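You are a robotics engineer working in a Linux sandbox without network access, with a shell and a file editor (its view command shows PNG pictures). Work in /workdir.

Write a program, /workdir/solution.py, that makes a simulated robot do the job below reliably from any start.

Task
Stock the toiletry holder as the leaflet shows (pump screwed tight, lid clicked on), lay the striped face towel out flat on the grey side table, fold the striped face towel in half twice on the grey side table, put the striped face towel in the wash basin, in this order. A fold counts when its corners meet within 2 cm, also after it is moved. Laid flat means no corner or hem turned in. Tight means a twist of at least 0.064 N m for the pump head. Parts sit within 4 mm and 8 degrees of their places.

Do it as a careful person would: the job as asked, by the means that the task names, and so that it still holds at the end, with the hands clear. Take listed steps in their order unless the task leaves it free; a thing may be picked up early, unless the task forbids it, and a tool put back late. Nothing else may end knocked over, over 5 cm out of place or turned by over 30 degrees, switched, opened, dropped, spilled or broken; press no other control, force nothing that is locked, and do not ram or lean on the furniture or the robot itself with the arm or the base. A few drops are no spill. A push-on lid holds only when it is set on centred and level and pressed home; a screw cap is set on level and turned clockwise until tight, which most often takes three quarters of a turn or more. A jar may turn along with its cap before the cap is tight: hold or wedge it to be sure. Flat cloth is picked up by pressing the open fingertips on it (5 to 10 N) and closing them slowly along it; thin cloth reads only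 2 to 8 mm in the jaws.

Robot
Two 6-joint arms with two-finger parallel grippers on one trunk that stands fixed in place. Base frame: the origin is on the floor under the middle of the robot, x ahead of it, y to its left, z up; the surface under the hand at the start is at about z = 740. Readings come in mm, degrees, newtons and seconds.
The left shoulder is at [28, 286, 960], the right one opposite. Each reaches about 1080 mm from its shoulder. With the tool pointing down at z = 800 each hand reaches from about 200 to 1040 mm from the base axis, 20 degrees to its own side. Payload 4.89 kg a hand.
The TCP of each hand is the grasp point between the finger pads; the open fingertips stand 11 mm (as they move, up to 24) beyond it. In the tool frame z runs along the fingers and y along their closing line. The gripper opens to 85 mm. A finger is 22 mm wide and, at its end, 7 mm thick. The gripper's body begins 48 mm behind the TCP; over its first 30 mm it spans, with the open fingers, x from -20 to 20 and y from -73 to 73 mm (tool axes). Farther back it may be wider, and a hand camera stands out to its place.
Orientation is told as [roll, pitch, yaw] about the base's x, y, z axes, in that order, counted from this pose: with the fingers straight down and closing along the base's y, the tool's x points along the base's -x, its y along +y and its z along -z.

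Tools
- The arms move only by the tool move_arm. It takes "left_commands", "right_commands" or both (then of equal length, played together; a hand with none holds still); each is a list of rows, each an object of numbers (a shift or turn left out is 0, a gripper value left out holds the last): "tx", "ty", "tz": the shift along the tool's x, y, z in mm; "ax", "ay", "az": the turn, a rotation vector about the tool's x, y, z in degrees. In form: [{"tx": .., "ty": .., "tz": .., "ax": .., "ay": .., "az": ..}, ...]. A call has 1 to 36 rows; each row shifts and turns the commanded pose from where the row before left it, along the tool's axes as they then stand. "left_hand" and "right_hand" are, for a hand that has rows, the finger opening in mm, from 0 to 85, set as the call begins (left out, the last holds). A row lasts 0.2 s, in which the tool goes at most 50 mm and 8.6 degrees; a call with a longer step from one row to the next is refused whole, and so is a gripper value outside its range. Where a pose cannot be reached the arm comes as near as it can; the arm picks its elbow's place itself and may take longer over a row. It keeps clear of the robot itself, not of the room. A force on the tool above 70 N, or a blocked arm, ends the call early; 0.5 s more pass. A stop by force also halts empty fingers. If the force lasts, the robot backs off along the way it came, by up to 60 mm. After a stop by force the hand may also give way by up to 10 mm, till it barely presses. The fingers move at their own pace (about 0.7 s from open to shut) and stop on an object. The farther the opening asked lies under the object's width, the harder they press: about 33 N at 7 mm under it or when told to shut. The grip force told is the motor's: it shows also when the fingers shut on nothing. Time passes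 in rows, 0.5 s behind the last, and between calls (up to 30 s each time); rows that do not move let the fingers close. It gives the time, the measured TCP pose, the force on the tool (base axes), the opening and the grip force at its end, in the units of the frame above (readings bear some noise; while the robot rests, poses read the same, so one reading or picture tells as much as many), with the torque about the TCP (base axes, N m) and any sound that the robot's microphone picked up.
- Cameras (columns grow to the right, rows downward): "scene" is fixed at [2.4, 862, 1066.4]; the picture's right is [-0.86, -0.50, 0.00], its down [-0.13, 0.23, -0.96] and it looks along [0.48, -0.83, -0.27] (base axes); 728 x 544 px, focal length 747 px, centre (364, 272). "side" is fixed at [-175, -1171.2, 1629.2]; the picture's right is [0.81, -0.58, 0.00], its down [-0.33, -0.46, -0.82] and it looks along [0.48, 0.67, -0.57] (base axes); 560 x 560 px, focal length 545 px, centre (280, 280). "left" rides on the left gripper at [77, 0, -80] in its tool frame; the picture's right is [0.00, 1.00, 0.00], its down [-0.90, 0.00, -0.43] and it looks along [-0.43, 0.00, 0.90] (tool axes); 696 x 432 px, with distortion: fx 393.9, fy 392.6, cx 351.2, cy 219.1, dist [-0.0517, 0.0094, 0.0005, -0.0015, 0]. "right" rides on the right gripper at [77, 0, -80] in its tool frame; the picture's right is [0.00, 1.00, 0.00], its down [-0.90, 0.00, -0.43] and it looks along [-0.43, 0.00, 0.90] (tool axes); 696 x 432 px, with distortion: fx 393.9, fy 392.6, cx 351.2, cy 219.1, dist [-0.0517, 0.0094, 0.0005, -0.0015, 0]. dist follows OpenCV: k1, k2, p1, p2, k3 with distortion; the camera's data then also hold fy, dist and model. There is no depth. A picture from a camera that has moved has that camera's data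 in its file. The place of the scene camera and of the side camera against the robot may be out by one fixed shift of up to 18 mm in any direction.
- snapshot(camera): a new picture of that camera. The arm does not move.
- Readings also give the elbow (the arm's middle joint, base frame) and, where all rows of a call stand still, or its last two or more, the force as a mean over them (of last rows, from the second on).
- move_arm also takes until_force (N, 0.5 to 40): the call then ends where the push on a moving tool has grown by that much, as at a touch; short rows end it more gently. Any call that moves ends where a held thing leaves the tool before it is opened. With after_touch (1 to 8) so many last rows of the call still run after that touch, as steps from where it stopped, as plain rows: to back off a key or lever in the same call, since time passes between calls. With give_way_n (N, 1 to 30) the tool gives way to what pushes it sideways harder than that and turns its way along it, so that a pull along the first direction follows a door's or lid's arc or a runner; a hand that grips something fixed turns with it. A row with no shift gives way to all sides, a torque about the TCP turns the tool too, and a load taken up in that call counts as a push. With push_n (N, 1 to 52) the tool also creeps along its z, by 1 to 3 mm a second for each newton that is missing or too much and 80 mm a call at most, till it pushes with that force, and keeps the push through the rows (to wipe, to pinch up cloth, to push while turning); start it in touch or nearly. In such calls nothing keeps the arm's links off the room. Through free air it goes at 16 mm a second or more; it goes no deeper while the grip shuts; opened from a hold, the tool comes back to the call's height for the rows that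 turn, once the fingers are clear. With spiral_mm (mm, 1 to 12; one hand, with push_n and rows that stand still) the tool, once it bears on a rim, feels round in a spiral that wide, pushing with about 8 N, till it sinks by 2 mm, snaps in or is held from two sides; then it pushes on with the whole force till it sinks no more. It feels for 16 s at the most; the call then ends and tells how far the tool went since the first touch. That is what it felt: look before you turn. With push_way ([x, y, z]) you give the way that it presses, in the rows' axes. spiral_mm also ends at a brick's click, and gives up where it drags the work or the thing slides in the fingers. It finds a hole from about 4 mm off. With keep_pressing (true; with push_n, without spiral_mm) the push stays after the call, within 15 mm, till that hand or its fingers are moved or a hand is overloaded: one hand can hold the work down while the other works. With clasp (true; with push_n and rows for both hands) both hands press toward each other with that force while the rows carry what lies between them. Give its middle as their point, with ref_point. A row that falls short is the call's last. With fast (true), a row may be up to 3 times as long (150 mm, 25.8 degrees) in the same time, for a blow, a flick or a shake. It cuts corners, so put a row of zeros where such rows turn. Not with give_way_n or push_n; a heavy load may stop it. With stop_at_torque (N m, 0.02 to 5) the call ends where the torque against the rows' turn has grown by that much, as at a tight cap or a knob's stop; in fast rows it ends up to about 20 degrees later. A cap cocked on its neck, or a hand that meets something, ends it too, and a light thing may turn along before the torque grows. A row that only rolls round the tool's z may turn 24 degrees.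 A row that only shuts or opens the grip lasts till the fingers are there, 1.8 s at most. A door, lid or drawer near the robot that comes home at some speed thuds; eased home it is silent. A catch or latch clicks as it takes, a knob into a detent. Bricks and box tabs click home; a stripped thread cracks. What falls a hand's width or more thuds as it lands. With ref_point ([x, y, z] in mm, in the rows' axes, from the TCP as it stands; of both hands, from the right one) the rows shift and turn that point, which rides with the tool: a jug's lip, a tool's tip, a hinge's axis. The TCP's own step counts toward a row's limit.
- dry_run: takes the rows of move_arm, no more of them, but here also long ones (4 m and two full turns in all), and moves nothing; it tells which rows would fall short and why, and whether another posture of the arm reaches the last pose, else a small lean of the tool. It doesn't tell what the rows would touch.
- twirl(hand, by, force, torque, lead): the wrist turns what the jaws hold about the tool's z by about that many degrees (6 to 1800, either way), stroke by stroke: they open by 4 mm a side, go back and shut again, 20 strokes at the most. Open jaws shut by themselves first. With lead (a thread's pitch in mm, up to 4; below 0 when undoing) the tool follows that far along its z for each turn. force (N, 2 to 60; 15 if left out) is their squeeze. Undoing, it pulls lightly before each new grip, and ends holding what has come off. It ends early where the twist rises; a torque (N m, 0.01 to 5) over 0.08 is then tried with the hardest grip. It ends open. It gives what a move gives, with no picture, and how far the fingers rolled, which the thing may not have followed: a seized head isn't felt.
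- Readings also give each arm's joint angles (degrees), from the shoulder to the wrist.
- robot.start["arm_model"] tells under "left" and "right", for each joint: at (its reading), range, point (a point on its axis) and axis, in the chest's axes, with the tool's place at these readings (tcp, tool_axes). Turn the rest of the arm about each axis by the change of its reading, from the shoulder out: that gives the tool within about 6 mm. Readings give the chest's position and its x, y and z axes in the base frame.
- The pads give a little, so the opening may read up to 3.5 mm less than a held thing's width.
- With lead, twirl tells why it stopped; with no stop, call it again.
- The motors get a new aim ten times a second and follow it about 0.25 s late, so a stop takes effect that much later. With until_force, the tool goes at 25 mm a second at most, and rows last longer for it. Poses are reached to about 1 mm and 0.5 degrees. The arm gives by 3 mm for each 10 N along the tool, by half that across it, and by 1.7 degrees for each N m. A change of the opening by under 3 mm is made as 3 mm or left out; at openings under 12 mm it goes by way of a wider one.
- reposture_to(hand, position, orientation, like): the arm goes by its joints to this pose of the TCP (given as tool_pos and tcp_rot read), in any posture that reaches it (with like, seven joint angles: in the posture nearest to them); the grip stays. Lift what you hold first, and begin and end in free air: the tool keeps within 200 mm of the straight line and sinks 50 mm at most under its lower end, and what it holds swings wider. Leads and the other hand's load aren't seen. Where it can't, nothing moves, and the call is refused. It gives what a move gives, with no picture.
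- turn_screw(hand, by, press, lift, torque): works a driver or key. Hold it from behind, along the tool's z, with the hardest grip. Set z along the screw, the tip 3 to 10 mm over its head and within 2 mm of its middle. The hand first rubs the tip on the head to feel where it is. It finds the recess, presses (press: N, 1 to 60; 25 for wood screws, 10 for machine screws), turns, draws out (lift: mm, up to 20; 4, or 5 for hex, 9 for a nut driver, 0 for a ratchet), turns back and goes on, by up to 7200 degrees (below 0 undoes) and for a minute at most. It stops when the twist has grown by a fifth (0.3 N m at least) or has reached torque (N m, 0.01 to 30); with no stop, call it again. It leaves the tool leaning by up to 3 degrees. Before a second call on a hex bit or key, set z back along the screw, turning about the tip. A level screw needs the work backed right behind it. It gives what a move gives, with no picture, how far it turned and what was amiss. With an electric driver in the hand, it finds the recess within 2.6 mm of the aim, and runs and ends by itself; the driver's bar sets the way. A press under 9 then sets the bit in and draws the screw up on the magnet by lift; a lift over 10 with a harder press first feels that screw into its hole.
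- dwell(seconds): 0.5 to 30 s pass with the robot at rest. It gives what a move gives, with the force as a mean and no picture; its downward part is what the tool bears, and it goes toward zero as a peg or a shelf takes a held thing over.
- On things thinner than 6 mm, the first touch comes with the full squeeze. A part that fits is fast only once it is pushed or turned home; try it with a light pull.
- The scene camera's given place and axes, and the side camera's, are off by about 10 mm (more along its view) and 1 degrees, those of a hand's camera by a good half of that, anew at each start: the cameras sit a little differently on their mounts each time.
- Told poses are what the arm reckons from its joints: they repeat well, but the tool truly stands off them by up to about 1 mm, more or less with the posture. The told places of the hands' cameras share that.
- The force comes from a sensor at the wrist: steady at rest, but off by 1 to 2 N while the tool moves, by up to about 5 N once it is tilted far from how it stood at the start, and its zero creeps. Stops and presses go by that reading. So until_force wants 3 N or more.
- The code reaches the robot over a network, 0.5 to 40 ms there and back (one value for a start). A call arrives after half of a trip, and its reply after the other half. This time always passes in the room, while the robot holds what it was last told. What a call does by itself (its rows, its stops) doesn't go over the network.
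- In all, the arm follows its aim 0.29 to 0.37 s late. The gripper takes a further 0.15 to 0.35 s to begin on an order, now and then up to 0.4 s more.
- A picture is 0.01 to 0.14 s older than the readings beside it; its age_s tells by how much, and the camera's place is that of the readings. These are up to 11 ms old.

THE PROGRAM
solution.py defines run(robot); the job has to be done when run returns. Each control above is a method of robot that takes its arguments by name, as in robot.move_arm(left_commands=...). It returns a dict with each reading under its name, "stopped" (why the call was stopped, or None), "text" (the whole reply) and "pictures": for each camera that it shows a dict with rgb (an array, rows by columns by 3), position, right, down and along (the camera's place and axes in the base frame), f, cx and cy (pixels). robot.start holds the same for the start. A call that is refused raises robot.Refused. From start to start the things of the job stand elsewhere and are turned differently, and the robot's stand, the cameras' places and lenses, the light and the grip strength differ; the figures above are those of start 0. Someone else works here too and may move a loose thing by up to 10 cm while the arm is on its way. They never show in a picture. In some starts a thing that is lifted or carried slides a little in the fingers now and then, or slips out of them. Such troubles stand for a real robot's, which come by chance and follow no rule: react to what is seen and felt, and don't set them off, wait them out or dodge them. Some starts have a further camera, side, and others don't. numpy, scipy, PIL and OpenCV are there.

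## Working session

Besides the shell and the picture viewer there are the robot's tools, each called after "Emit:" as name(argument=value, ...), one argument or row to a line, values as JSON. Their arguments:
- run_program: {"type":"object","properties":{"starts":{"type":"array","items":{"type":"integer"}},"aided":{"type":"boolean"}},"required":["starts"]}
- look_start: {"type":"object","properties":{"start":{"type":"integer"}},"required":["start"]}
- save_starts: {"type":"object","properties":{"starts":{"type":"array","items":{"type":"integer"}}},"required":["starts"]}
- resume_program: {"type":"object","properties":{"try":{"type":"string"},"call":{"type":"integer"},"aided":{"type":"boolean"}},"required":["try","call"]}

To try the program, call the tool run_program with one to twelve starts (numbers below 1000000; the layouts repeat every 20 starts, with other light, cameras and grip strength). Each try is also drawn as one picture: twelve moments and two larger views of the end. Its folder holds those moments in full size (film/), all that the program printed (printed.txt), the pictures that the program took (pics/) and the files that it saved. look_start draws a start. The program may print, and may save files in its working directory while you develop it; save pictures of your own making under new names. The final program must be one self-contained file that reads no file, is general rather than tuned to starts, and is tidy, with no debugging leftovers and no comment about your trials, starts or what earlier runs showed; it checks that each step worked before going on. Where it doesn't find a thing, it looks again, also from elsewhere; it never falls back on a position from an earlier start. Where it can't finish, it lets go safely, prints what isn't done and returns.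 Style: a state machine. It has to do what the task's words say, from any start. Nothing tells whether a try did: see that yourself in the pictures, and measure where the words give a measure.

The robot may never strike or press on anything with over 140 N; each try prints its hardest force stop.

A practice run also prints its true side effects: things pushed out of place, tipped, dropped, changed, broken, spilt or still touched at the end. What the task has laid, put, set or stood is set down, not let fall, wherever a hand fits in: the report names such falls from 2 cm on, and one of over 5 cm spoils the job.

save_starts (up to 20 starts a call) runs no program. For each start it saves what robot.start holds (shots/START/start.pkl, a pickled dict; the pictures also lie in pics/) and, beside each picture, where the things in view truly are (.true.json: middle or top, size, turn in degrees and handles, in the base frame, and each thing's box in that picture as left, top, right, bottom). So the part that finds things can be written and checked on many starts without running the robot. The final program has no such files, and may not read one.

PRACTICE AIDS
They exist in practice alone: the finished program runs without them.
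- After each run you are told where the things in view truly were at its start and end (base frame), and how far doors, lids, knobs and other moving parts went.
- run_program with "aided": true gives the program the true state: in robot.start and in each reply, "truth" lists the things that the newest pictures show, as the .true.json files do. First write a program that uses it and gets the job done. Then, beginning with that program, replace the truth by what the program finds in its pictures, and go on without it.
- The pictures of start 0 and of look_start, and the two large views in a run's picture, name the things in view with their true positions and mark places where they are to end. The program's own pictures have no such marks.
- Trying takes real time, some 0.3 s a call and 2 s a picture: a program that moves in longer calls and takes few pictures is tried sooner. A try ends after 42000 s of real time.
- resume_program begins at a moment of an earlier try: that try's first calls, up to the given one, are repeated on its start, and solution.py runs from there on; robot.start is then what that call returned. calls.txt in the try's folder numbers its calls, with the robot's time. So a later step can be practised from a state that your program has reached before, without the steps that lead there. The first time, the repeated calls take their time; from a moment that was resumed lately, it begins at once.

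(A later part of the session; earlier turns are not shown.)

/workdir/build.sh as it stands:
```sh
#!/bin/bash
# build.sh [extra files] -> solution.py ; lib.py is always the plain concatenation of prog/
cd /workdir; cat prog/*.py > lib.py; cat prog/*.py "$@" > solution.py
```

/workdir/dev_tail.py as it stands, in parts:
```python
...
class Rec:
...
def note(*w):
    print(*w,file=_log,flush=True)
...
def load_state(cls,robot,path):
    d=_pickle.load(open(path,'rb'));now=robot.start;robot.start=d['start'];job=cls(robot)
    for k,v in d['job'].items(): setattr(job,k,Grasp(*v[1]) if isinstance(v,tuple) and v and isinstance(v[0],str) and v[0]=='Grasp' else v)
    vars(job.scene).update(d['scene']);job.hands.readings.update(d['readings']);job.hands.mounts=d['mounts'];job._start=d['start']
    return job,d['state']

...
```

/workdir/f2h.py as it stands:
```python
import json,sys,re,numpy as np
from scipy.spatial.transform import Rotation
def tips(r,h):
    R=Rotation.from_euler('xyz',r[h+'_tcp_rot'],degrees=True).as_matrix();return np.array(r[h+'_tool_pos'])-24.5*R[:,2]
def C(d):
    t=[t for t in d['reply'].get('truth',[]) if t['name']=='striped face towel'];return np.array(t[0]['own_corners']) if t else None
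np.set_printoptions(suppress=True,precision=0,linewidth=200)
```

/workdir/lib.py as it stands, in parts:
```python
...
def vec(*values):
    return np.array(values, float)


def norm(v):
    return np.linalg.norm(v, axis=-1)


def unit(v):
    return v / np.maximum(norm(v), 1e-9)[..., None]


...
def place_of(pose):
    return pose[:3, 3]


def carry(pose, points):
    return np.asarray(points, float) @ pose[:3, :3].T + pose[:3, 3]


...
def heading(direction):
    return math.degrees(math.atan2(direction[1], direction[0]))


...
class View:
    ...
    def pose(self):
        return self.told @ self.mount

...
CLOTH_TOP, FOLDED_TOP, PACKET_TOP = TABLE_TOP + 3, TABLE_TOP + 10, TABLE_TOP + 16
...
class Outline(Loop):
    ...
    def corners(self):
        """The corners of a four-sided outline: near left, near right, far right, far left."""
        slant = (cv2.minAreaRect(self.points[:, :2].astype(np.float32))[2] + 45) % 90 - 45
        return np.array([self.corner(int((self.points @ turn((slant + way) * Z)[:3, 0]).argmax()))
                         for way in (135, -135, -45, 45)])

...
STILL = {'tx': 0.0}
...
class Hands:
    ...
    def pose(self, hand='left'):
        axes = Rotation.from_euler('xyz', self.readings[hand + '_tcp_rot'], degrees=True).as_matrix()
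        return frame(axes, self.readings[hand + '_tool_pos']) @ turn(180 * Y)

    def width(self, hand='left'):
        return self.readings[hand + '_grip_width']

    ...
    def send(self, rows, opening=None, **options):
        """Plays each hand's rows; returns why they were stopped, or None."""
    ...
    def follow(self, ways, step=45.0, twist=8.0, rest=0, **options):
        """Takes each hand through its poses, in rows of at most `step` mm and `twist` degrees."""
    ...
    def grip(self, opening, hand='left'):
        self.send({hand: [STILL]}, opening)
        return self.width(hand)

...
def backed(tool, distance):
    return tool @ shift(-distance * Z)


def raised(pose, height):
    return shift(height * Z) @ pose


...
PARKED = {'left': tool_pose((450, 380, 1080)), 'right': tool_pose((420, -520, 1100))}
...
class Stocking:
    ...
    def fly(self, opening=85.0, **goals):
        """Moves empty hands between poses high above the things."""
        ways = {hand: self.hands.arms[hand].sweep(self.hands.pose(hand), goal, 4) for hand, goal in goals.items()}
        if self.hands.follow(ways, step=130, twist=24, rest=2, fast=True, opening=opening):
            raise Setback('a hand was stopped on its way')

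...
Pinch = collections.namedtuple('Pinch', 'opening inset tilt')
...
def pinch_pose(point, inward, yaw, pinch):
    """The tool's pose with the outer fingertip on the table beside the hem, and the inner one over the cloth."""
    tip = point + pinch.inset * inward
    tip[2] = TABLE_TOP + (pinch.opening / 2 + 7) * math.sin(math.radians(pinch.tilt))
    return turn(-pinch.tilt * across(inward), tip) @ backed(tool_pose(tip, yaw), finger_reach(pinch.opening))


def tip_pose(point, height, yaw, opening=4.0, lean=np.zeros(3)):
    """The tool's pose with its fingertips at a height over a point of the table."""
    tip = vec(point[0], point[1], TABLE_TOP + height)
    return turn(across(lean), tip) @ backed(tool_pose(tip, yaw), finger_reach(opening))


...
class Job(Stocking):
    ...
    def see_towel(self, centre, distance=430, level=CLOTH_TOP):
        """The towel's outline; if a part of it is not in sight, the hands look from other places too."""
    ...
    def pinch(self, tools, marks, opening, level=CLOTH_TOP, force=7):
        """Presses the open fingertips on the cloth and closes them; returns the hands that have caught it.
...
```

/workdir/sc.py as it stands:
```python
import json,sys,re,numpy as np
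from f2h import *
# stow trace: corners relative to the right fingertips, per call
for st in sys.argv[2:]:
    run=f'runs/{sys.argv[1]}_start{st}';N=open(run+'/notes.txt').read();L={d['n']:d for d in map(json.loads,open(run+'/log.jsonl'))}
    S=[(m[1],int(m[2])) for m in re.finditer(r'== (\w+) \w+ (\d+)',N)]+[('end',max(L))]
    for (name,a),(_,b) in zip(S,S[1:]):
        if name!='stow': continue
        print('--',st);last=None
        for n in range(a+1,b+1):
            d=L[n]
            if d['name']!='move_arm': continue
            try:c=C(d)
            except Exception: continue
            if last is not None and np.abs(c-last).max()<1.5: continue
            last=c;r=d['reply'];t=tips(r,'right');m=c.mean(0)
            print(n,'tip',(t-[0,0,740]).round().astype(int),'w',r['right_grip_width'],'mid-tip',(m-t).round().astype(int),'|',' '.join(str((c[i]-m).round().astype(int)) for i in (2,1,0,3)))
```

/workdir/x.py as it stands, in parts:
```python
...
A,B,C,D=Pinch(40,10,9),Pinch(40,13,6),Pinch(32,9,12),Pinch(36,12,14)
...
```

```bash
cd /workdir && cp x.py x023.py
cat > xs.py <<'E'
import glob as _glob
def corners_now(job):
    t=[t for t in job.hands.readings.get('truth',[]) if t['name']=='striped face towel']
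    return np.array(t[0]['own_corners']) if t else None
def rel(job,label):
    c=corners_now(job);m=c.mean(0);s=max(norm(a[:2]-b[:2]) for a in c for b in c)
    tip=carry(job.hands.pose('right'),(0,0,24.5))
    note('  >>',f'{label:8s}','w',job.hands.width('right'),'mid-tip',(m-tip).round().astype(int),'|',' '.join(str((c[i]-m).round().astype(int)) for i in (2,1,0,3)),'spread',round(s))
def trial(job,where,at,pinch,press,hang,drag,lean,height,opening):
    hands=job.hands;c=corners_now(job).mean(0)
    towel=job.see_towel(vec(c[0]+68,c[1]+100,740),350,PACKET_TOP)
    nl,nr,fr,fl=towel.corners();ex,ey=unit(fl+fr-nl-nr),unit(nl+fl-nr-fr)
    if where=='crease': start,inward,mark=nl+at*ex,-ey,nl
    if where=='stack': inward=unit(math.cos(math.radians(at))*ey+math.sin(math.radians(at))*ex);start,mark=nr,nr
    if where=='centre': inward=-unit(math.cos(math.radians(at))*ey+math.sin(math.radians(at))*ex);start,mark=fl,nr
    if where=='long': start,inward,mark=fr+at*ey,-ex,nr
    if where=='hems': start,inward,mark=nr+at*ex,ey,nr
    yaw=(heading(inward)+90+100)%180-100
    tool=pinch_pose(start,inward,yaw,pinch)
    note('TRIAL',where,at,tuple(pinch),press,hang,drag,lean,height,opening);rel(job,'before')
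    job.fly(pinch.opening,left=PARKED['left'],right=raised(tool,70))
    hands.follow({'right':[raised(tool,40)]});hands.follow({'right':[raised(tool,3)]},step=5,until_force=4)
    hands.send({'right':[STILL]*3},push_n=press);hands.send({'right':[STILL]},0,push_n=press);rel(job,'pinched')
    p=place_of(hands.pose('right'));k=hang/150
    hands.follow({'right':[tip_pose(p+k*run*inward,k*h,yaw) for run,h in ((8,50),(50,130),(80,190),(80,200))]},step=30);rel(job,'hanging')
    back=hang+drag;end=start+25*inward
    way=[(back+20,hang+45,0),(back,hang+15,0),(back-35*k,hang-20*k,0),(75*k,55*k,lean/2),(35*k,height+8,lean),(0,height,lean)]
    way=[tip_pose(end+run*inward,h,yaw,14,-l*inward) for run,h,l in way]
    hands.follow({'right':way},step=22);rel(job,'down')
    hands.grip(opening,'right');hands.follow({'right':[backed(way[-1],60)]},step=12);rel(job,'after')
T={
'S4':('crease',62,Pinch(76,30,9),12,136,29,20,22,50),
'S4w':('crease',80,Pinch(76,30,9),12,136,29,20,22,50),
'stack':('stack',38,Pinch(60,20,12),10,190,25,0,14,40),
'centre':('centre',35,Pinch(76,34,9),12,175,30,15,22,50),
'long':('long',90,Pinch(66,24,11),12,85,25,15,20,50),
}
PLAN=[('S4','S4w'),('stack','stack'),('centre','centre'),('long','long')]
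def run(robot):
    k=len({d.split('/')[-1][:3] for d in _glob.glob('/workdir/runs/0*') if d.split('/')[-1][:3]>'023'})
    note('k',k,_os.getcwd())
    robot=Rec(robot);job,_=load_state(Job,robot,'/workdir/runs/023_start0/state_088_stow.pkl')
    job.hands.send({'right':[STILL]})
    for name in PLAN[max(k-1,0)%len(PLAN)]:
        try: trial(job,*T[name])
        except Exception: note(_tb.format_exc())
E
./build.sh dev_tail.py xs.py
```

```text
(no output)
```

Emit:
resume_program(
  try="023_start0",
  call=88,
  aided=true,
)

```text
start 0: the program ran to its end; ended at 196 s after 27 calls; force stops 0; side effects: wc basin was pushed out of place; picture: runs/024_start0/film.png
truly, at the start (base frame, mm): toiletry holder middle [591.0, 197.0, 763.0], turned 98.0 degrees; body wash bottle middle [424.0, 360.0, 786.0], turned 135.0 degrees; soap dish middle [434.0, 147.0, 755.0], turned -93.0 degrees; guest soap middle [347.0, 311.0, 757.0], turned -93.0 degrees; sipping beaker middle [315.0, 124.0, 781.0], turned 3.0 degrees; pump head middle [396.0, 232.0, 764.0], turned 104.0 degrees; spout lid middle [338.0, 231.0, 761.0], turned -93.0 degrees; striped face towel middle [502.0, -110.0, 763.0], its own corners [[585.0, -27.0, 743.0], [505.0, -152.0, 742.0], [535.0, -220.0, 743.0], [437.0, 30.0, 746.0]], 28% lying open; grey side table top [610.0, -120.0, 740.0], turned -90.0 degrees; basin top [445.0, -445.0, 744.0], turned -93.0 degrees; bed bath leaflet middle [828.0, -127.0, 873.0], turned -94.0 degrees; pump stand middle [438.0, 232.0, 771.0], turned -93.0 degrees; toiletry board middle [458.0, 225.0, 743.0], turned -93.0 degrees; wash basin middle [445.0, -445.0, 765.0], turned -93.0 degrees; green school t-shirt middle [778.0, 244.0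, 772.0], its own corners (two of the hem, then the upper outer ends) [[699.0, 240.0, 741.0], [771.0, 248.0, 741.0], [827.0, 146.0, 741.0], [723.0, 321.0, 741.0]], the middle of its top edge [862.0, 221.0, 745.0], 20% lying open
truly, at the end (base frame, mm): toiletry holder middle [591.0, 197.0, 763.0], turned 98.0 degrees; body wash bottle middle [424.0, 360.0, 786.0], turned 135.0 degrees; soap dish middle [434.0, 147.0, 755.0], turned -93.0 degrees; guest soap middle [347.0, 311.0, 757.0], turned -93.0 degrees; sipping beaker middle [315.0, 124.0, 781.0], turned 3.0 degrees; pump head middle [396.0, 232.0, 764.0], turned 104.0 degrees; spout lid middle [338.0, 231.0, 761.0], turned -93.0 degrees; striped face towel middle [442.0, -208.0, 752.0], its own corners [[382.0, -305.0, 752.0], [374.0, -316.0, 743.0], [347.0, -278.0, 748.0], [377.0, -298.0, 758.0]], 29% lying open; grey side table top [610.0, -120.0, 740.0], turned -90.0 degrees; basin top [443.0, -552.0, 744.0], turned -90.0 degrees; pump stand middle [438.0, 232.0, 771.0], turned -93.0 degrees; bed bath leaflet middle [828.0, -127.0, 873.0], turned -94.0 degrees; toiletry board middle [458.0, 225.0, 743.0], turned -93.0 degrees; supplies mat middle [532.0, 130.0, 527.0], turned 0.0 degrees; wash basin middle [443.0, -552.0, 765.0], turned -90.0 degrees; art kit box right side middle [644.0, 107.0, 526.0], turned to 0.0 degrees (shut 90.0, open 0.0)
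truly, parts that move: art kit box right side turns from 90 (shut) to 0 (open) degrees: 0 at the start, 0 to 0 on the way, 0 at the end
```

```bash
cd /workdir; cat runs/024*/notes.txt
```

```text
k 1 /workdir/runs/024_start0
  towel True 28684.5 [[367.8, -160.8], [359.0, -365.2], [499.4, -375.5], [513.9, -176.5]] 134.8
TRIAL crease 62 (76, 30, 9) 12 136 29 20 22 50
  >> before   w 85.1 mid-tip [-104   30 -214] | [-1  2 -8] [ 5 -5 -5] [-4  1  4] [-1  2  9] spread 11
  >> pinched  w 16.4 mid-tip [ -66 -136    3] | [-2  0 -8] [ 4 -7 -5] [-4  1  4] [ 0  5 10] spread 13
  >> hanging  w 14.8 mid-tip [ -73  -14 -136] | [-4 10 -5] [  0   8 -10] [ 1 -2  4] [  3 -14  12] spread 25
  >> down     w 14.4 mid-tip [ -77 -128  -12] | [-17  25  -2] [  1 -13  -8] [ 9 -7  2] [ 8 -5  8] spread 42
  >> after    w 50.4 mid-tip [ -77 -149  -69] | [-17  24  -2] [  1 -14  -8] [ 8 -6  2] [ 8 -4  8] spread 42
  towel True 30197.5 [[375.6, -123.5], [364.3, -331.8], [494.4, -343.2], [517.9, -158.1]] 142.3
TRIAL crease 80 (76, 30, 9) 12 136 29 20 22 50
  >> before   w 85.1 mid-tip [-104   30 -215] | [-17  24  -2] [  1 -14  -8] [ 8 -6  2] [ 8 -4  8] spread 42
  >> pinched  w 15.1 mid-tip [ -89 -133    2] | [-20  20  -2] [  2 -14  -8] [ 8 -6  2] [10  0  8] spread 40
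  >> hanging  w 14.0 mid-tip [ -78   -7 -145] | [-16  20  -3] [  3   6 -14] [10 -4  2] [  4 -22  15] spread 47
  >> down     w 13.7 mid-tip [ -83 -138  -12] | [-24  21  -2] [  4 -17  -8] [12 -6  2] [6 1 8] spread 47
  >> after    w 50.4 mid-tip [ -84 -158  -69] | [-23  21  -2] [  4 -17  -7] [12 -6  2] [7 1 8] spread 47
```

```bash
cd /workdir && ls runs/024_start0/film runs/024_start0/pics | head -40 && python - <<'E'
import cv2,glob,numpy as np
f=sorted(glob.glob('runs/024_start0/pics/*right.png'))
print(f)
ims=[cv2.imread(x) for x in f[-2:]]
cv2.imwrite('v/a.png',np.hstack(ims))
E
```

```text
runs/024_start0/film:
00_0s.png
01_12s.png
02_37s.png
03_54s.png
04_66s.png
05_87s.png
06_100s.png
07_121s.png
08_135s.png
09_152s.png
10_179s.png
11_196s.png

runs/024_start0/pics:
113_left.json
113_left.png
114_right.json
114_right.png
129_left.json
129_left.png
130_right.json
130_right.png
['runs/024_start0/pics/114_right.png', 'runs/024_start0/pics/130_right.png']
```

View /workdir/runs/024_start0/film.png

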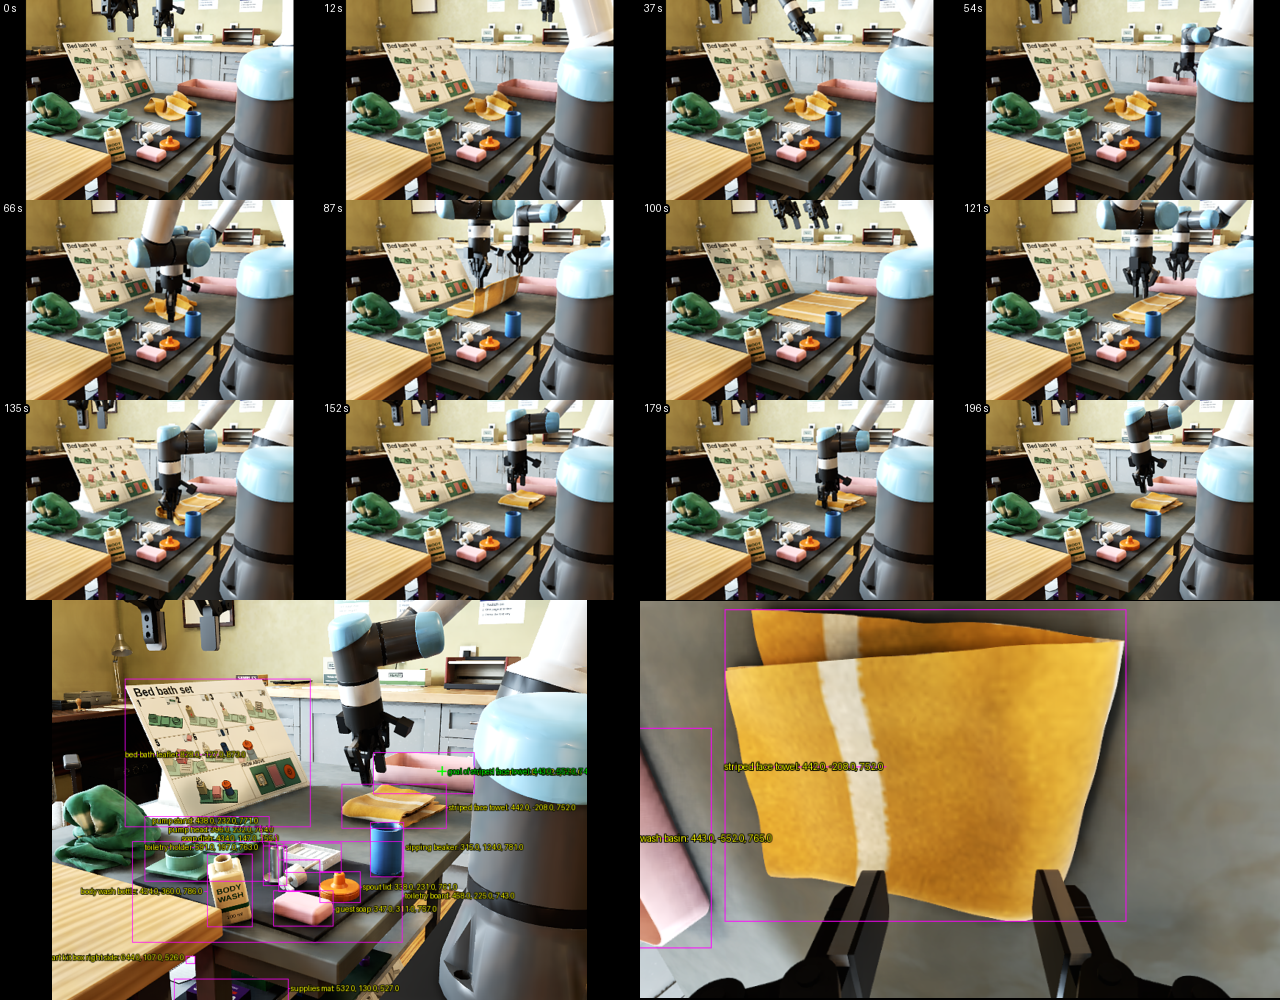

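Emit:
resume_program(
  try="023_start0",
  call=88,
  aided=true,
)

```text
start 0: the program ran to its end; ended at 198 s after 27 calls; force stops 0; side effects: wc basin was pushed out of place; picture: runs/025_start0/film.png
truly, at the start (base frame, mm): toiletry holder middle [591.0, 197.0, 763.0], turned 98.0 degrees; body wash bottle middle [424.0, 360.0, 786.0], turned 135.0 degrees; soap dish middle [434.0, 147.0, 755.0], turned -93.0 degrees; guest soap middle [347.0, 311.0, 757.0], turned -93.0 degrees; sipping beaker middle [315.0, 124.0, 781.0], turned 3.0 degrees; pump head middle [396.0, 232.0, 764.0], turned 104.0 degrees; spout lid middle [338.0, 231.0, 761.0], turned -93.0 degrees; striped face towel middle [502.0, -110.0, 763.0], its own corners [[585.0, -27.0, 743.0], [505.0, -152.0, 742.0], [535.0, -220.0, 743.0], [437.0, 30.0, 746.0]], 28% lying open; grey side table top [610.0, -120.0, 740.0], turned -90.0 degrees; basin top [445.0, -445.0, 744.0], turned -93.0 degrees; bed bath leaflet middle [828.0, -127.0, 873.0], turned -94.0 degrees; pump stand middle [438.0, 232.0, 771.0], turned -93.0 degrees; toiletry board middle [458.0, 225.0, 743.0], turned -93.0 degrees; wash basin middle [445.0, -445.0, 765.0], turned -93.0 degrees; green school t-shirt middle [778.0, 244.0, 772.0], its own corners (two of the hem, then the upper outer ends) [[699.0, 240.0, 741.0], [771.0, 248.0, 741.0], [827.0, 146.0, 741.0], [723.0, 321.0, 741.0]], the middle of its top edge [862.0, 221.0, 745.0], 20% lying open
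truly, at the end (base frame, mm): toiletry holder middle [591.0, 197.0, 763.0], turned 98.0 degrees; body wash bottle middle [424.0, 360.0, 786.0], turned 135.0 degrees; soap dish middle [434.0, 147.0, 755.0], turned -93.0 degrees; guest soap middle [347.0, 311.0, 757.0], turned -93.0 degrees; sipping beaker middle [315.0, 124.0, 781.0], turned 3.0 degrees; pump head middle [396.0, 232.0, 764.0], turned 104.0 degrees; spout lid middle [338.0, 231.0, 761.0], turned -93.0 degrees; striped face towel middle [459.0, -290.0, 752.0], its own corners [[509.0, -395.0, 743.0], [351.0, -372.0, 749.0], [350.0, -363.0, 746.0], [364.0, -357.0, 757.0]], 33% lying open; grey side table top [610.0, -120.0, 740.0], turned -90.0 degrees; basin top [443.0, -552.0, 744.0], turned -90.0 degrees; wash basin middle [443.0, -552.0, 765.0], turned -90.0 degrees; pump stand middle [438.0, 232.0, 771.0], turned -93.0 degrees; toiletry board middle [458.0, 225.0, 743.0], turned -93.0 degrees
```

```bash
cd /workdir; cat runs/025*/notes.txt
```

```text
k 2 /workdir/runs/025_start0
  towel True 28742.0 [[367.6, -159.6], [359.1, -364.8], [498.7, -375.4], [514.8, -176.5]] 134.6
TRIAL stack 38 (60, 20, 12) 10 190 25 0 14 40
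  >> before   w 85.1 mid-tip [-104   30 -214] | [-1  2 -8] [ 5 -5 -5] [-4  1  4] [-1  2  9] spread 11
  >> pinched  w 9.2 mid-tip [-5 -3 17] | [  2   1 -14] [  7  -5 -12] [-6  3  8] [-3  2 18] spread 15
  >> hanging  w 8.5 mid-tip [-2  0 18] | [  0  -2 -14] [  6  -7 -12] [-4  4  8] [ 0  5 17] spread 15
  >> down     w 8.5 mid-tip [-2  0 17] | [  0  -2 -14] [  6  -7 -11] [-4  4  8] [ 0  4 18] spread 15
  >> after    w 40.3 mid-tip [-14 -15 -64] | [ 2  9 -6] [ 4 -3 -6] [-4 -2  4] [-2 -5  8] spread 15
  towel True 28692.5 [[373.4, -182.3], [355.8, -365.2], [465.5, -402.2], [519.7, -199.8]] 144.3
TRIAL stack 38 (60, 20, 12) 10 190 25 0 14 40
  >> before   w 85.1 mid-tip [-104   31 -215] | [ 2  9 -6] [ 4 -3 -6] [-4 -2  4] [-2 -5  8] spread 15
  >> pinched  w 3.2 mid-tip [-8 -7 -8] | [-1  6 -6] [-1 -6 -4] [-6 -4  4] [9 6 7] spread 18
  >> hanging  w 3.2 mid-tip [ -67  -60 -176] | [-16 -10 -73] [-16 -22 -73] [-36 -25 -28] [ 68  58 175] spread 132
  >> down     w 3.2 mid-tip [ 22 -22  -7] | [-46   6  -2] [-46  -2   1] [114 -24  -5] [-22  20   6] spread 163
  >> after    w 40.0 mid-tip [ 18 -23 -65] | [-44   9  -3] [-42   0   0] [116 -23  -6] [-30  15   8] spread 162
```

```bash
cd /workdir && cat > tr.py <<'E'
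import json,sys,numpy as np
from f2h import *
np.set_printoptions(precision=1)
run=sys.argv[1]
for d in map(json.loads,open(f'runs/{run}/log.jsonl')):
    if d['name']!='move_arm' or not int(sys.argv[2])<=d['n']<=int(sys.argv[3]): continue
    r=d['reply'];c=C(d);a={k:v for k,v in d['args'].items() if 'commands' not in k}
    print(d['n'],r['time'],a,'tcp',np.array(r['right_tool_pos'])-[0,0,740],'w',r['right_grip_width'],'F',r['right_ft_force'],r['stopped'] and r['stopped'][:25],'|',' '.join(str((c[i]-[0,0,740]).round().astype(int)) for i in (2,1,0,3)))
E
python tr.py 025_start0 5 12; python tr.py 025_start0 18 24; python - <<'E'
import cv2,glob,numpy as np
f=sorted(glob.glob('/workdir/runs/025_start0/pics/*right.png'))
ims=[cv2.imread(x) for x in f[-2:]]
cv2.imwrite('/workdir/v/a.png',np.hstack(ims))
E
```

```text
6 151.8 {'fast': True, 'left_hand': 60.0, 'right_hand': 60.0} tcp [ 370.3 -351.9   96.5] w 60.5 F [1.2, -0.8, 1.2] None | [ 363 -359    3] [ 369 -366    6] [ 360 -360   15] [ 363 -359   20]
7 152.8 {} tcp [ 369.7 -352.5   66.4] w 60.5 F [0.6, -0.5, 0.8] None | [ 363 -359    3] [ 369 -366    6] [ 360 -360   15] [ 363 -359   20]
8 155.1 {'until_force': 4} tcp [ 370.3 -353.5   29.6] w 60.5 F [0.5, -0.6, 1.5] None | [ 363 -359    3] [ 369 -366    6] [ 360 -359   15] [ 364 -358   22]
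9 156.3 {'push_n': 10} tcp [ 370.3 -353.4   25.8] w 60.5 F [0.6, -0.3, 2.8] None | [ 363 -359    3] [ 369 -366    6] [ 361 -359   18] [ 365 -356   25]
10 159.7 {'push_n': 10, 'right_hand': 0.0} tcp [ 372.  -353.5   32.3] w 9.2 F [1.7, 1.6, 12.4] None | [ 373 -352   11] [ 378 -358   13] [ 365 -350   33] [ 368 -351   43]
11 162.6 {} tcp [ 440.4 -276.6  273.7] w 8.5 F [0.5, -0.1, -0.2] None | [ 438 -279  253] [ 444 -284  255] [ 434 -273  275] [ 438 -272  284]
12 168.3 {} tcp [ 376.  -348.    40.4] w 8.5 F [2.0, 1.1, 4.9] None | [ 374 -350   19] [ 380 -355   22] [ 370 -344   41] [ 374 -344   51]
19 177.3 {'fast': True, 'left_hand': 60.0, 'right_hand': 60.0} tcp [ 369.2 -354.6   96. ] w 60.5 F [1.3, -0.8, 0.5] None | [ 364 -351    3] [ 365 -363    4] [ 358 -362   13] [ 359 -365   18]
20 178.2 {} tcp [ 367.8 -354.5   66.5] w 60.5 F [0.8, 0.0, 1.3] None | [ 364 -351    3] [ 365 -363    4] [ 358 -362   13] [ 359 -365   18]
21 180.2 {'until_force': 4} tcp [ 367.7 -354.7   45.5] w 60.5 F [0.1, -0.6, 0.6] None | [ 364 -351    3] [ 365 -363    4] [ 358 -362   13] [ 359 -365   18]
22 181.1 {'push_n': 10} tcp [ 367.7 -354.6   44.7] w 60.5 F [0.1, -0.4, 0.8] None | [ 364 -351    3] [ 365 -363    4] [ 358 -362   13] [ 359 -365   18]
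23 186.8 {'push_n': 10, 'right_hand': 0.0} tcp [ 368.7 -354.    39.9] w 3.2 F [0.7, 0.5, 2.0] None | [ 363 -352    2] [ 363 -364    4] [ 358 -362   12] [ 373 -352   15]
24 189.5 {} tcp [ 446.6 -287.8  277.4] w 3.2 F [1.2, -0.2, 0.0] None | [ 363 -358    4] [ 364 -370    4] [ 344 -373   49] [ 447 -290  252]
```

View /workdir/v/a.png

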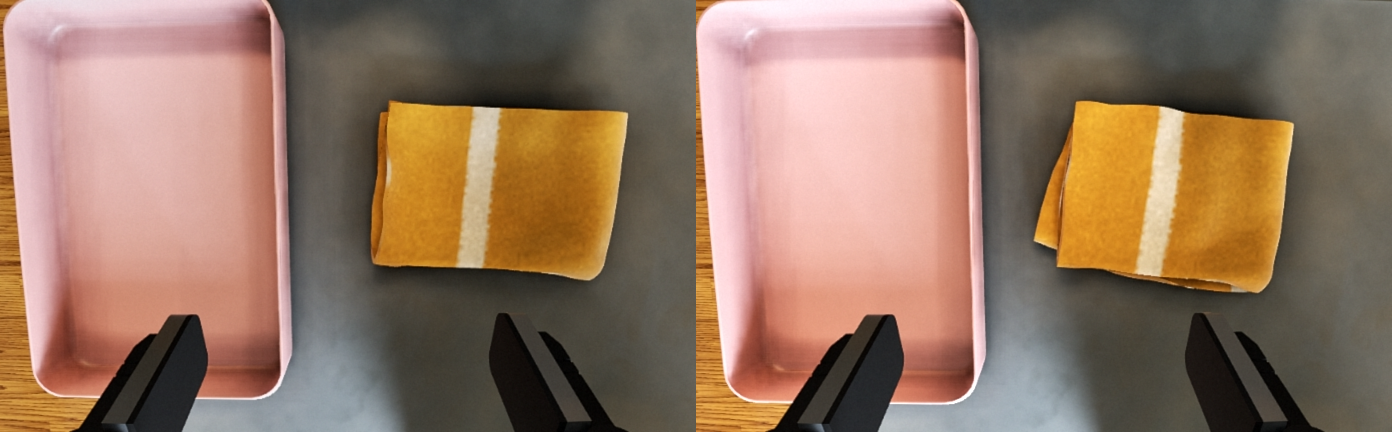

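```bash
cd /workdir && python - <<'E'
import json
for d in map(json.loads,open('runs/025_start0/log.jsonl')):
    if d['n'] in (8,21,22,23): print(d['n'],d['reply']['text'][:420].replace('\n',' | '),d['reply']['right_joint angles'],d['reply']['right_tcp_rot'],'\n')
E
```

```text
8 time: 155.1 | left_tool_pos: [450.9, 379.0, 1079.8] | left_tcp_rot: [0.0, 0.0, -0.2] | left_ft_force: [-0.3, -0.6, 0.3] | left_moment: [0.08, -0.07, -0.02] | left_grip_width: 60.5 | left_grip_force: 0.0 | left_joint angles: [-14.0, -16.4, 0.0, 113.1, 96.7, 90.0, -14.2] | left_elbow: [-54.0, 383.9, 1367.9] | right_tool_pos: [370.3, -353.5, 769.6] | right_tcp_rot: [12.2, 0.0, -42.3] | right_ft_force: [0.5, -0.6, 1.5] | right_moment: [0.12, 0. [-22.9, 7.6, 0.0, 159.5, 171.1, 78.5, 19.8] [12.2, 0.0, -42.3] 

21 time: 180.2 | left_tool_pos: [451.7, 380.1, 1079.6] | left_tcp_rot: [0.0, 0.0, -0.3] | left_ft_force: [-0.6, -0.4, -0.3] | left_moment: [0.06, -0.09, 0.0] | left_grip_width: 60.5 | left_grip_force: 0.0 | left_joint angles: [-14.0, -16.3, 0.0, 113.1, 96.9, 90.0, -14.3] | left_elbow: [-54.1, 384.0, 1367.8] | right_tool_pos: [367.7, -354.7, 785.5] | right_tcp_rot: [12.1, -0.2, -49.3] | right_ft_force: [0.1, -0.6, 0.6] | right_moment: [0.11, -0 [-22.7, 1.8, 0.0, 160.0, 167.5, 79.2, 27.0] [12.1, -0.2, -49.3] 

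22 time: 181.1 | left_tool_pos: [451.7, 380.1, 1079.6] | left_tcp_rot: [0.0, 0.0, -0.3] | left_ft_force: [-0.6, -0.4, -0.2] | left_moment: [0.07, -0.09, 0.02] | left_grip_width: 60.5 | left_grip_force: 0.0 | left_joint angles: [-14.0, -16.3, 0.0, 113.1, 96.9, 90.0, -14.3] | left_elbow: [-54.1, 384.0, 1367.8] | right_tool_pos: [367.7, -354.6, 784.7] | right_tcp_rot: [12.1, -0.2, -49.3] | right_ft_force: [0.1, -0.4, 0.8] | right_moment: [0.06, 0 [-22.7, 2.2, 0.0, 160.1, 167.9, 79.2, 27.1] [12.1, -0.2, -49.3] 

23 time: 186.8 | left_tool_pos: [451.7, 380.2, 1079.6] | left_tcp_rot: [0.0, 0.0, -0.3] | left_ft_force: [-0.7, -0.5, 0.1] | left_moment: [0.08, -0.09, 0.01] | left_grip_width: 60.5 | left_grip_force: 0.0 | left_joint angles: [-14.0, -16.3, 0.0, 113.1, 96.9, 90.0, -14.3] | left_elbow: [-54.1, 384.0, 1367.8] | right_tool_pos: [368.7, -354.0, 779.9] | right_tcp_rot: [12.2, -0.2, -49.0] | right_ft_force: [0.7, 0.5, 2.0] | right_moment: [-0.03, 0. [-22.6, 4.1, 0.0, 160.2, 169.9, 79.2, 27.0] [12.2, -0.2, -49.0] 
```

```bash
cd /workdir && for r in 017 018 019 022; do echo "== $r"; grep -n "^P = \|ALONG\b.*=\|^def tip_pinch\|    def tip_pinch" -A1 runs/${r}_start$(ls runs | grep ^$r | head -1 | sed 's/.*start//')/solution.py | head -6 | cut -c1-200; for d in runs/${r}_start*; do echo "$(basename $d | cut -c5-) $(grep -m1 chosen $d/notes.txt | cut -c9-110) $(grep -m1 pinched $d/notes.txt | sed 's/, \[[^]]*\]//g' | cut -c10-40) $(grep -m1 taut $d/notes.txt | sed 's/\[[^]]*\]//g') $(grep '^  towel' $d/notes.txt | sed -n 2p | awk '{print $NF}')"; done; done
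```

```text
== 017
1583:P = dict(tip={'left': Pinch(40, 10, 9), 'right': Pinch(40, 10, 9)}, long=Pinch(44, 14, 0), flop1=28, drop1=(24, 0, 0, 8),
1584-         short=Pinch(36, 8, 6), flop2=24, drop2=(24, 0, 0, 14), stow=Pinch(50, 14, 0), stow_end=(110, 14), carry='A')
start0   [(3.2), (4.9)]   taut 379   0.0 4.3 -169.5]]
start1   [(2.8), (3.6)]  
start11   [(2.3), (2.3)]   taut 430   2.0 0.0 -31.8]]
start14   [(3.2), (3.6)]   taut 359   2.4 3.6 149.0]]
start16   [(2.4), (2.8)]   taut 401   2.4 2.4 219.8]]
start17   [(1.3), (4.0)]  
start2   [(0.0), (4.1)]   taut 389   1.9 2.2 61.6]]
start3   [(3.2), (4.1)]   taut 373   1.9 3.5 53.0]]
start4   [(2.9), (0.0)]  18.0]]
start5   [(0.0), (4.0)]   taut 416   2.0 2.5 132.2]]
start7   [(3.1), (4.5)]  
start8   [(2.0), (2.4)]  
== 018
1620:P = dict(along=Pinch(40, 10, 9), athwart=Pinch(40, 14, 0), lay=(24, 0, 5, 4), long=Pinch(44, 14, 0), flop1=28, drop1=(24, 0, 14, 95),
1621-         short=Pinch(44, 14, 0), flop2=24, drop2=(24, 0, 22, 145), stow=Pinch(50, 14, 0), stow_end=(110, 22), lays=2)
--
1781:    def tip_pinch(self, hand, tip):
1782-        """The tool's pose for pinching a tip of the outline, or None. After a miss it is tried the other way."""
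start0  {'left': (434.0, 32.0, 22), 'right': (534.0, -224.0, 29)}  [(2.9), (2.3)]   taut 233   2.3 0.0 143.5
start1  {'left': (372.0, -6.0, 38), 'right': (508.0, -244.0, -61)}  [(2.4), (2.8)]   taut 370   2.4 2.8 27.8
start11  {'left': (372.0, 95.0, 37), 'right': (507.0, -143.0, -61)}  [(2.3), (2.9)]   taut 371   2.3 2.9 18.5
start14  {'left': (500.0, 138.0, 33), 'right': (633.0, -103.0, -60)}  [(2.4), (2.8)]   taut 376   2.4 2.8 43.1
start16  {'left': (395.0, 159.0, 29), 'right': (523.0, -87.0, -65)}  [(3.1), (3.5)]   taut 377   2.8 3.1 14.2
start17  {'left': (521.0, 82.0, 37), 'right': (652.0, -161.0, -69)}  [(2.9), (3.2)]   taut 369   2.3 3.2 26.8
start2  {'left': (417.0, 101.0, 29), 'right': (530.0, -144.0, -71)}  [(2.2), (3.3)]   taut 380   2.2 3.0 43.8
start3  {'left': (506.0, 85.0, 19), 'right': (618.0, -164.0, -44)}  [(2.7), (3.5)]   taut 381   2.4 3.5 42.0
start4  {'left': (508.0, 38.0, 31), 'right': (643.0, -200.0, -57)}  [(3.1), (3.1)]   taut 377   2.9 3.1 42.1
start5  {'left': (461.0, 171.0, 27), 'right': (578.0, -81.0, -66)}  [(2.8), (3.2)]   taut 373   2.5 2.8 29.2
start7  {'left': (441.0, 38.0, 27), 'right': (575.0, -200.0, -61)}  [(2.8), (3.5)]   taut 380   2.4 3.5 15.5
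start8  {'left': (450.0, 60.0, -238), 'right': (579.0, -185.0, -62)}  [(3.6), (4.1)]   taut 367   0.0 4.1 167.1
== 019
1621:P = dict(along=Pinch(40, 10, 9), athwart=Pinch(40, 14, 0), long=Pinch(44, 14, 0), drop1=(24, 0, 16, 95), aside=9,
1622-         short=Pinch(50, 18, 0), drop2=(30, 0, 26, 145), stow=Pinch(60, 22, 10), stow_at=60, lays=0, near=0.03)
--
1792:    def tip_pinch(self, hand, tip, heaped):
1793-        """The kind of pinch for a tip of the outline and the tool's pose, or None if there is no room for it.
start0  {'left': (434.0, 32.0, 23), 'right': (535.0, -223.0, -60)} ['right']  [(2.9), (4.3)]   taut 387   2.3 4.3 43.6
start1  {'left': (372.0, -7.0, 38), 'right': (508.0, -244.0, -63)} ['right']  [(2.4), (2.8)]   taut 374   2.4 2.8 32.2
start11  {'left': (372.0, 95.0, 35), 'right': (505.0, -144.0, -65)} ['right']  [(2.3), (3.6)]   taut 373   2.3 2.9 40.2
start14  {'left': (500.0, 138.0, 34), 'right': (632.0, -103.0, -61)} ['right']  [(2.4), (2.8)]   taut 375   2.4 2.8 36.9
start16  {'left': (396.0, 159.0, 29), 'right': (522.0, -88.0, -70)} ['right']  [(2.8), (3.5)]   taut 378   2.8 3.1 26.1
start17  {'left': (521.0, 82.0, 34), 'right': (652.0, -160.0, -68)} ['right']  [(2.9), (4.0)]   taut 372   2.3 3.6 45.9
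start2  {'left': (418.0, 100.0, 29), 'right': (530.0, -145.0, -75)} ['right']  [(3.0), (3.7)]   taut 410   2.2 3.7 8.7
start3  {'left': (505.0, 85.0, 19), 'right': (617.0, -164.0, -48)} ['right']  [(2.7), (2.7)]   taut 379   2.4 2.7 47.9
start4  {'left': (508.0, 39.0, 29), 'right': (642.0, -201.0, -58)} ['right']  [(2.9), (3.1)]   taut 376   2.9 3.1 29.9
start5  {'left': (461.0, 171.0, 26), 'right': (578.0, -81.0, -66)} ['right']  [(2.8), (3.2)]   taut 374   2.5 2.8 37.9
start7  {'left': (441.0, 38.0, 28), 'right': (575.0, -200.0, -60)} ['right']  [(2.4), (2.8)]   taut 374   2.4 2.8 53.7
start8  {'left': (450.0, 61.0, 2), 'right': (579.0, -185.0, -63)} ['right']  [(2.8), (3.2)]   taut 355   2.4 2.8 51.4
== 022
1621:P = dict(along=Pinch(40, 10, 9), athwart=Pinch(40, 14, 0), long=Pinch(44, 14, 0), drop1=(24, 0, 16, 95), aside=9,
1622-         short=Pinch(50, 16, 6), flop2=30, drop2=(30, 20, 28, 145), stow=Pinch(60, 22, 20), stow_at=60, lays=0, near=0.03,
--
1793:    def tip_pinch(self, hand, tip, heaped):
1794-        """The kind of pinch for a tip of the outline and the tool's pose, or None if there is no room for it.
start0  {'left': (435.0, 32.0, 20), 'right': (534.0, -223.0, -57)} ['right']  [(2.9), (6.5)]   taut 386   2.3 5.9 111.5
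start1  {'left': (372.0, -6.0, 37), 'right': (508.0, -244.0, -62)} ['right']  [(2.4), (2.8)]   taut 374   2.4 2.8 32.6
start10  {'left': (505.0, 200.0, 19), 'right': (601.0, -60.0, -67)} ['right']  [(2.4), (4.3)]   taut 375   2.4 4.1 88.4
start11  {'left': (372.0, 95.0, 37), 'right': (506.0, -144.0, -62)} ['right']  [(2.3), (2.9)]   taut 374   2.3 2.9 19.1
start12  {'left': (419.0, 107.0, 40), 'right': (531.0, -129.0, -72)} ['right']  [(2.4), (3.2)]   taut 375   2.4 3.2 32.4
start13  {'left': (381.0, 73.0, 31), 'right': (515.0, -161.0, -58)} ['right']  [(2.4), (4.0)]   taut 402   2.4 3.5 13.6
start15  {'left': (408.0, 82.0, 24), 'right': (509.0, -163.0, -56)} ['right']  [(2.9), (3.5)]   taut 372   2.3 3.5 98.8
start18  {'left': (385.0, 62.0, 30), 'right': (505.0, -184.0, -65)} ['right']  [(3.2), (4.0)]   taut 398   2.4 4.0 20.6
start19  {'left': (481.0, 166.0, 31), 'right': (598.0, -85.0, -70)} ['right']  [(2.7), (3.3)]   taut 377   2.7 3.3 47.2
start6  {'left': (450.0, 166.0, 23), 'right': (578.0, -80.0, -57)} ['right']  [(3.2), (3.2)]   taut 380   2.8 3.2 54.6
start8  {'left': (449.0, 60.0, 65), 'right': (579.0, -185.0, -62)} ['right']  [(2.4), (4.8)]   taut 409   2.0 4.8 11.8
start9  {'left': (474.0, 129.0, 26), 'right': (608.0, -115.0, -61)} ['right']  [(2.7), (2.7)]   taut 374   2.4 2.7 55.3
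```

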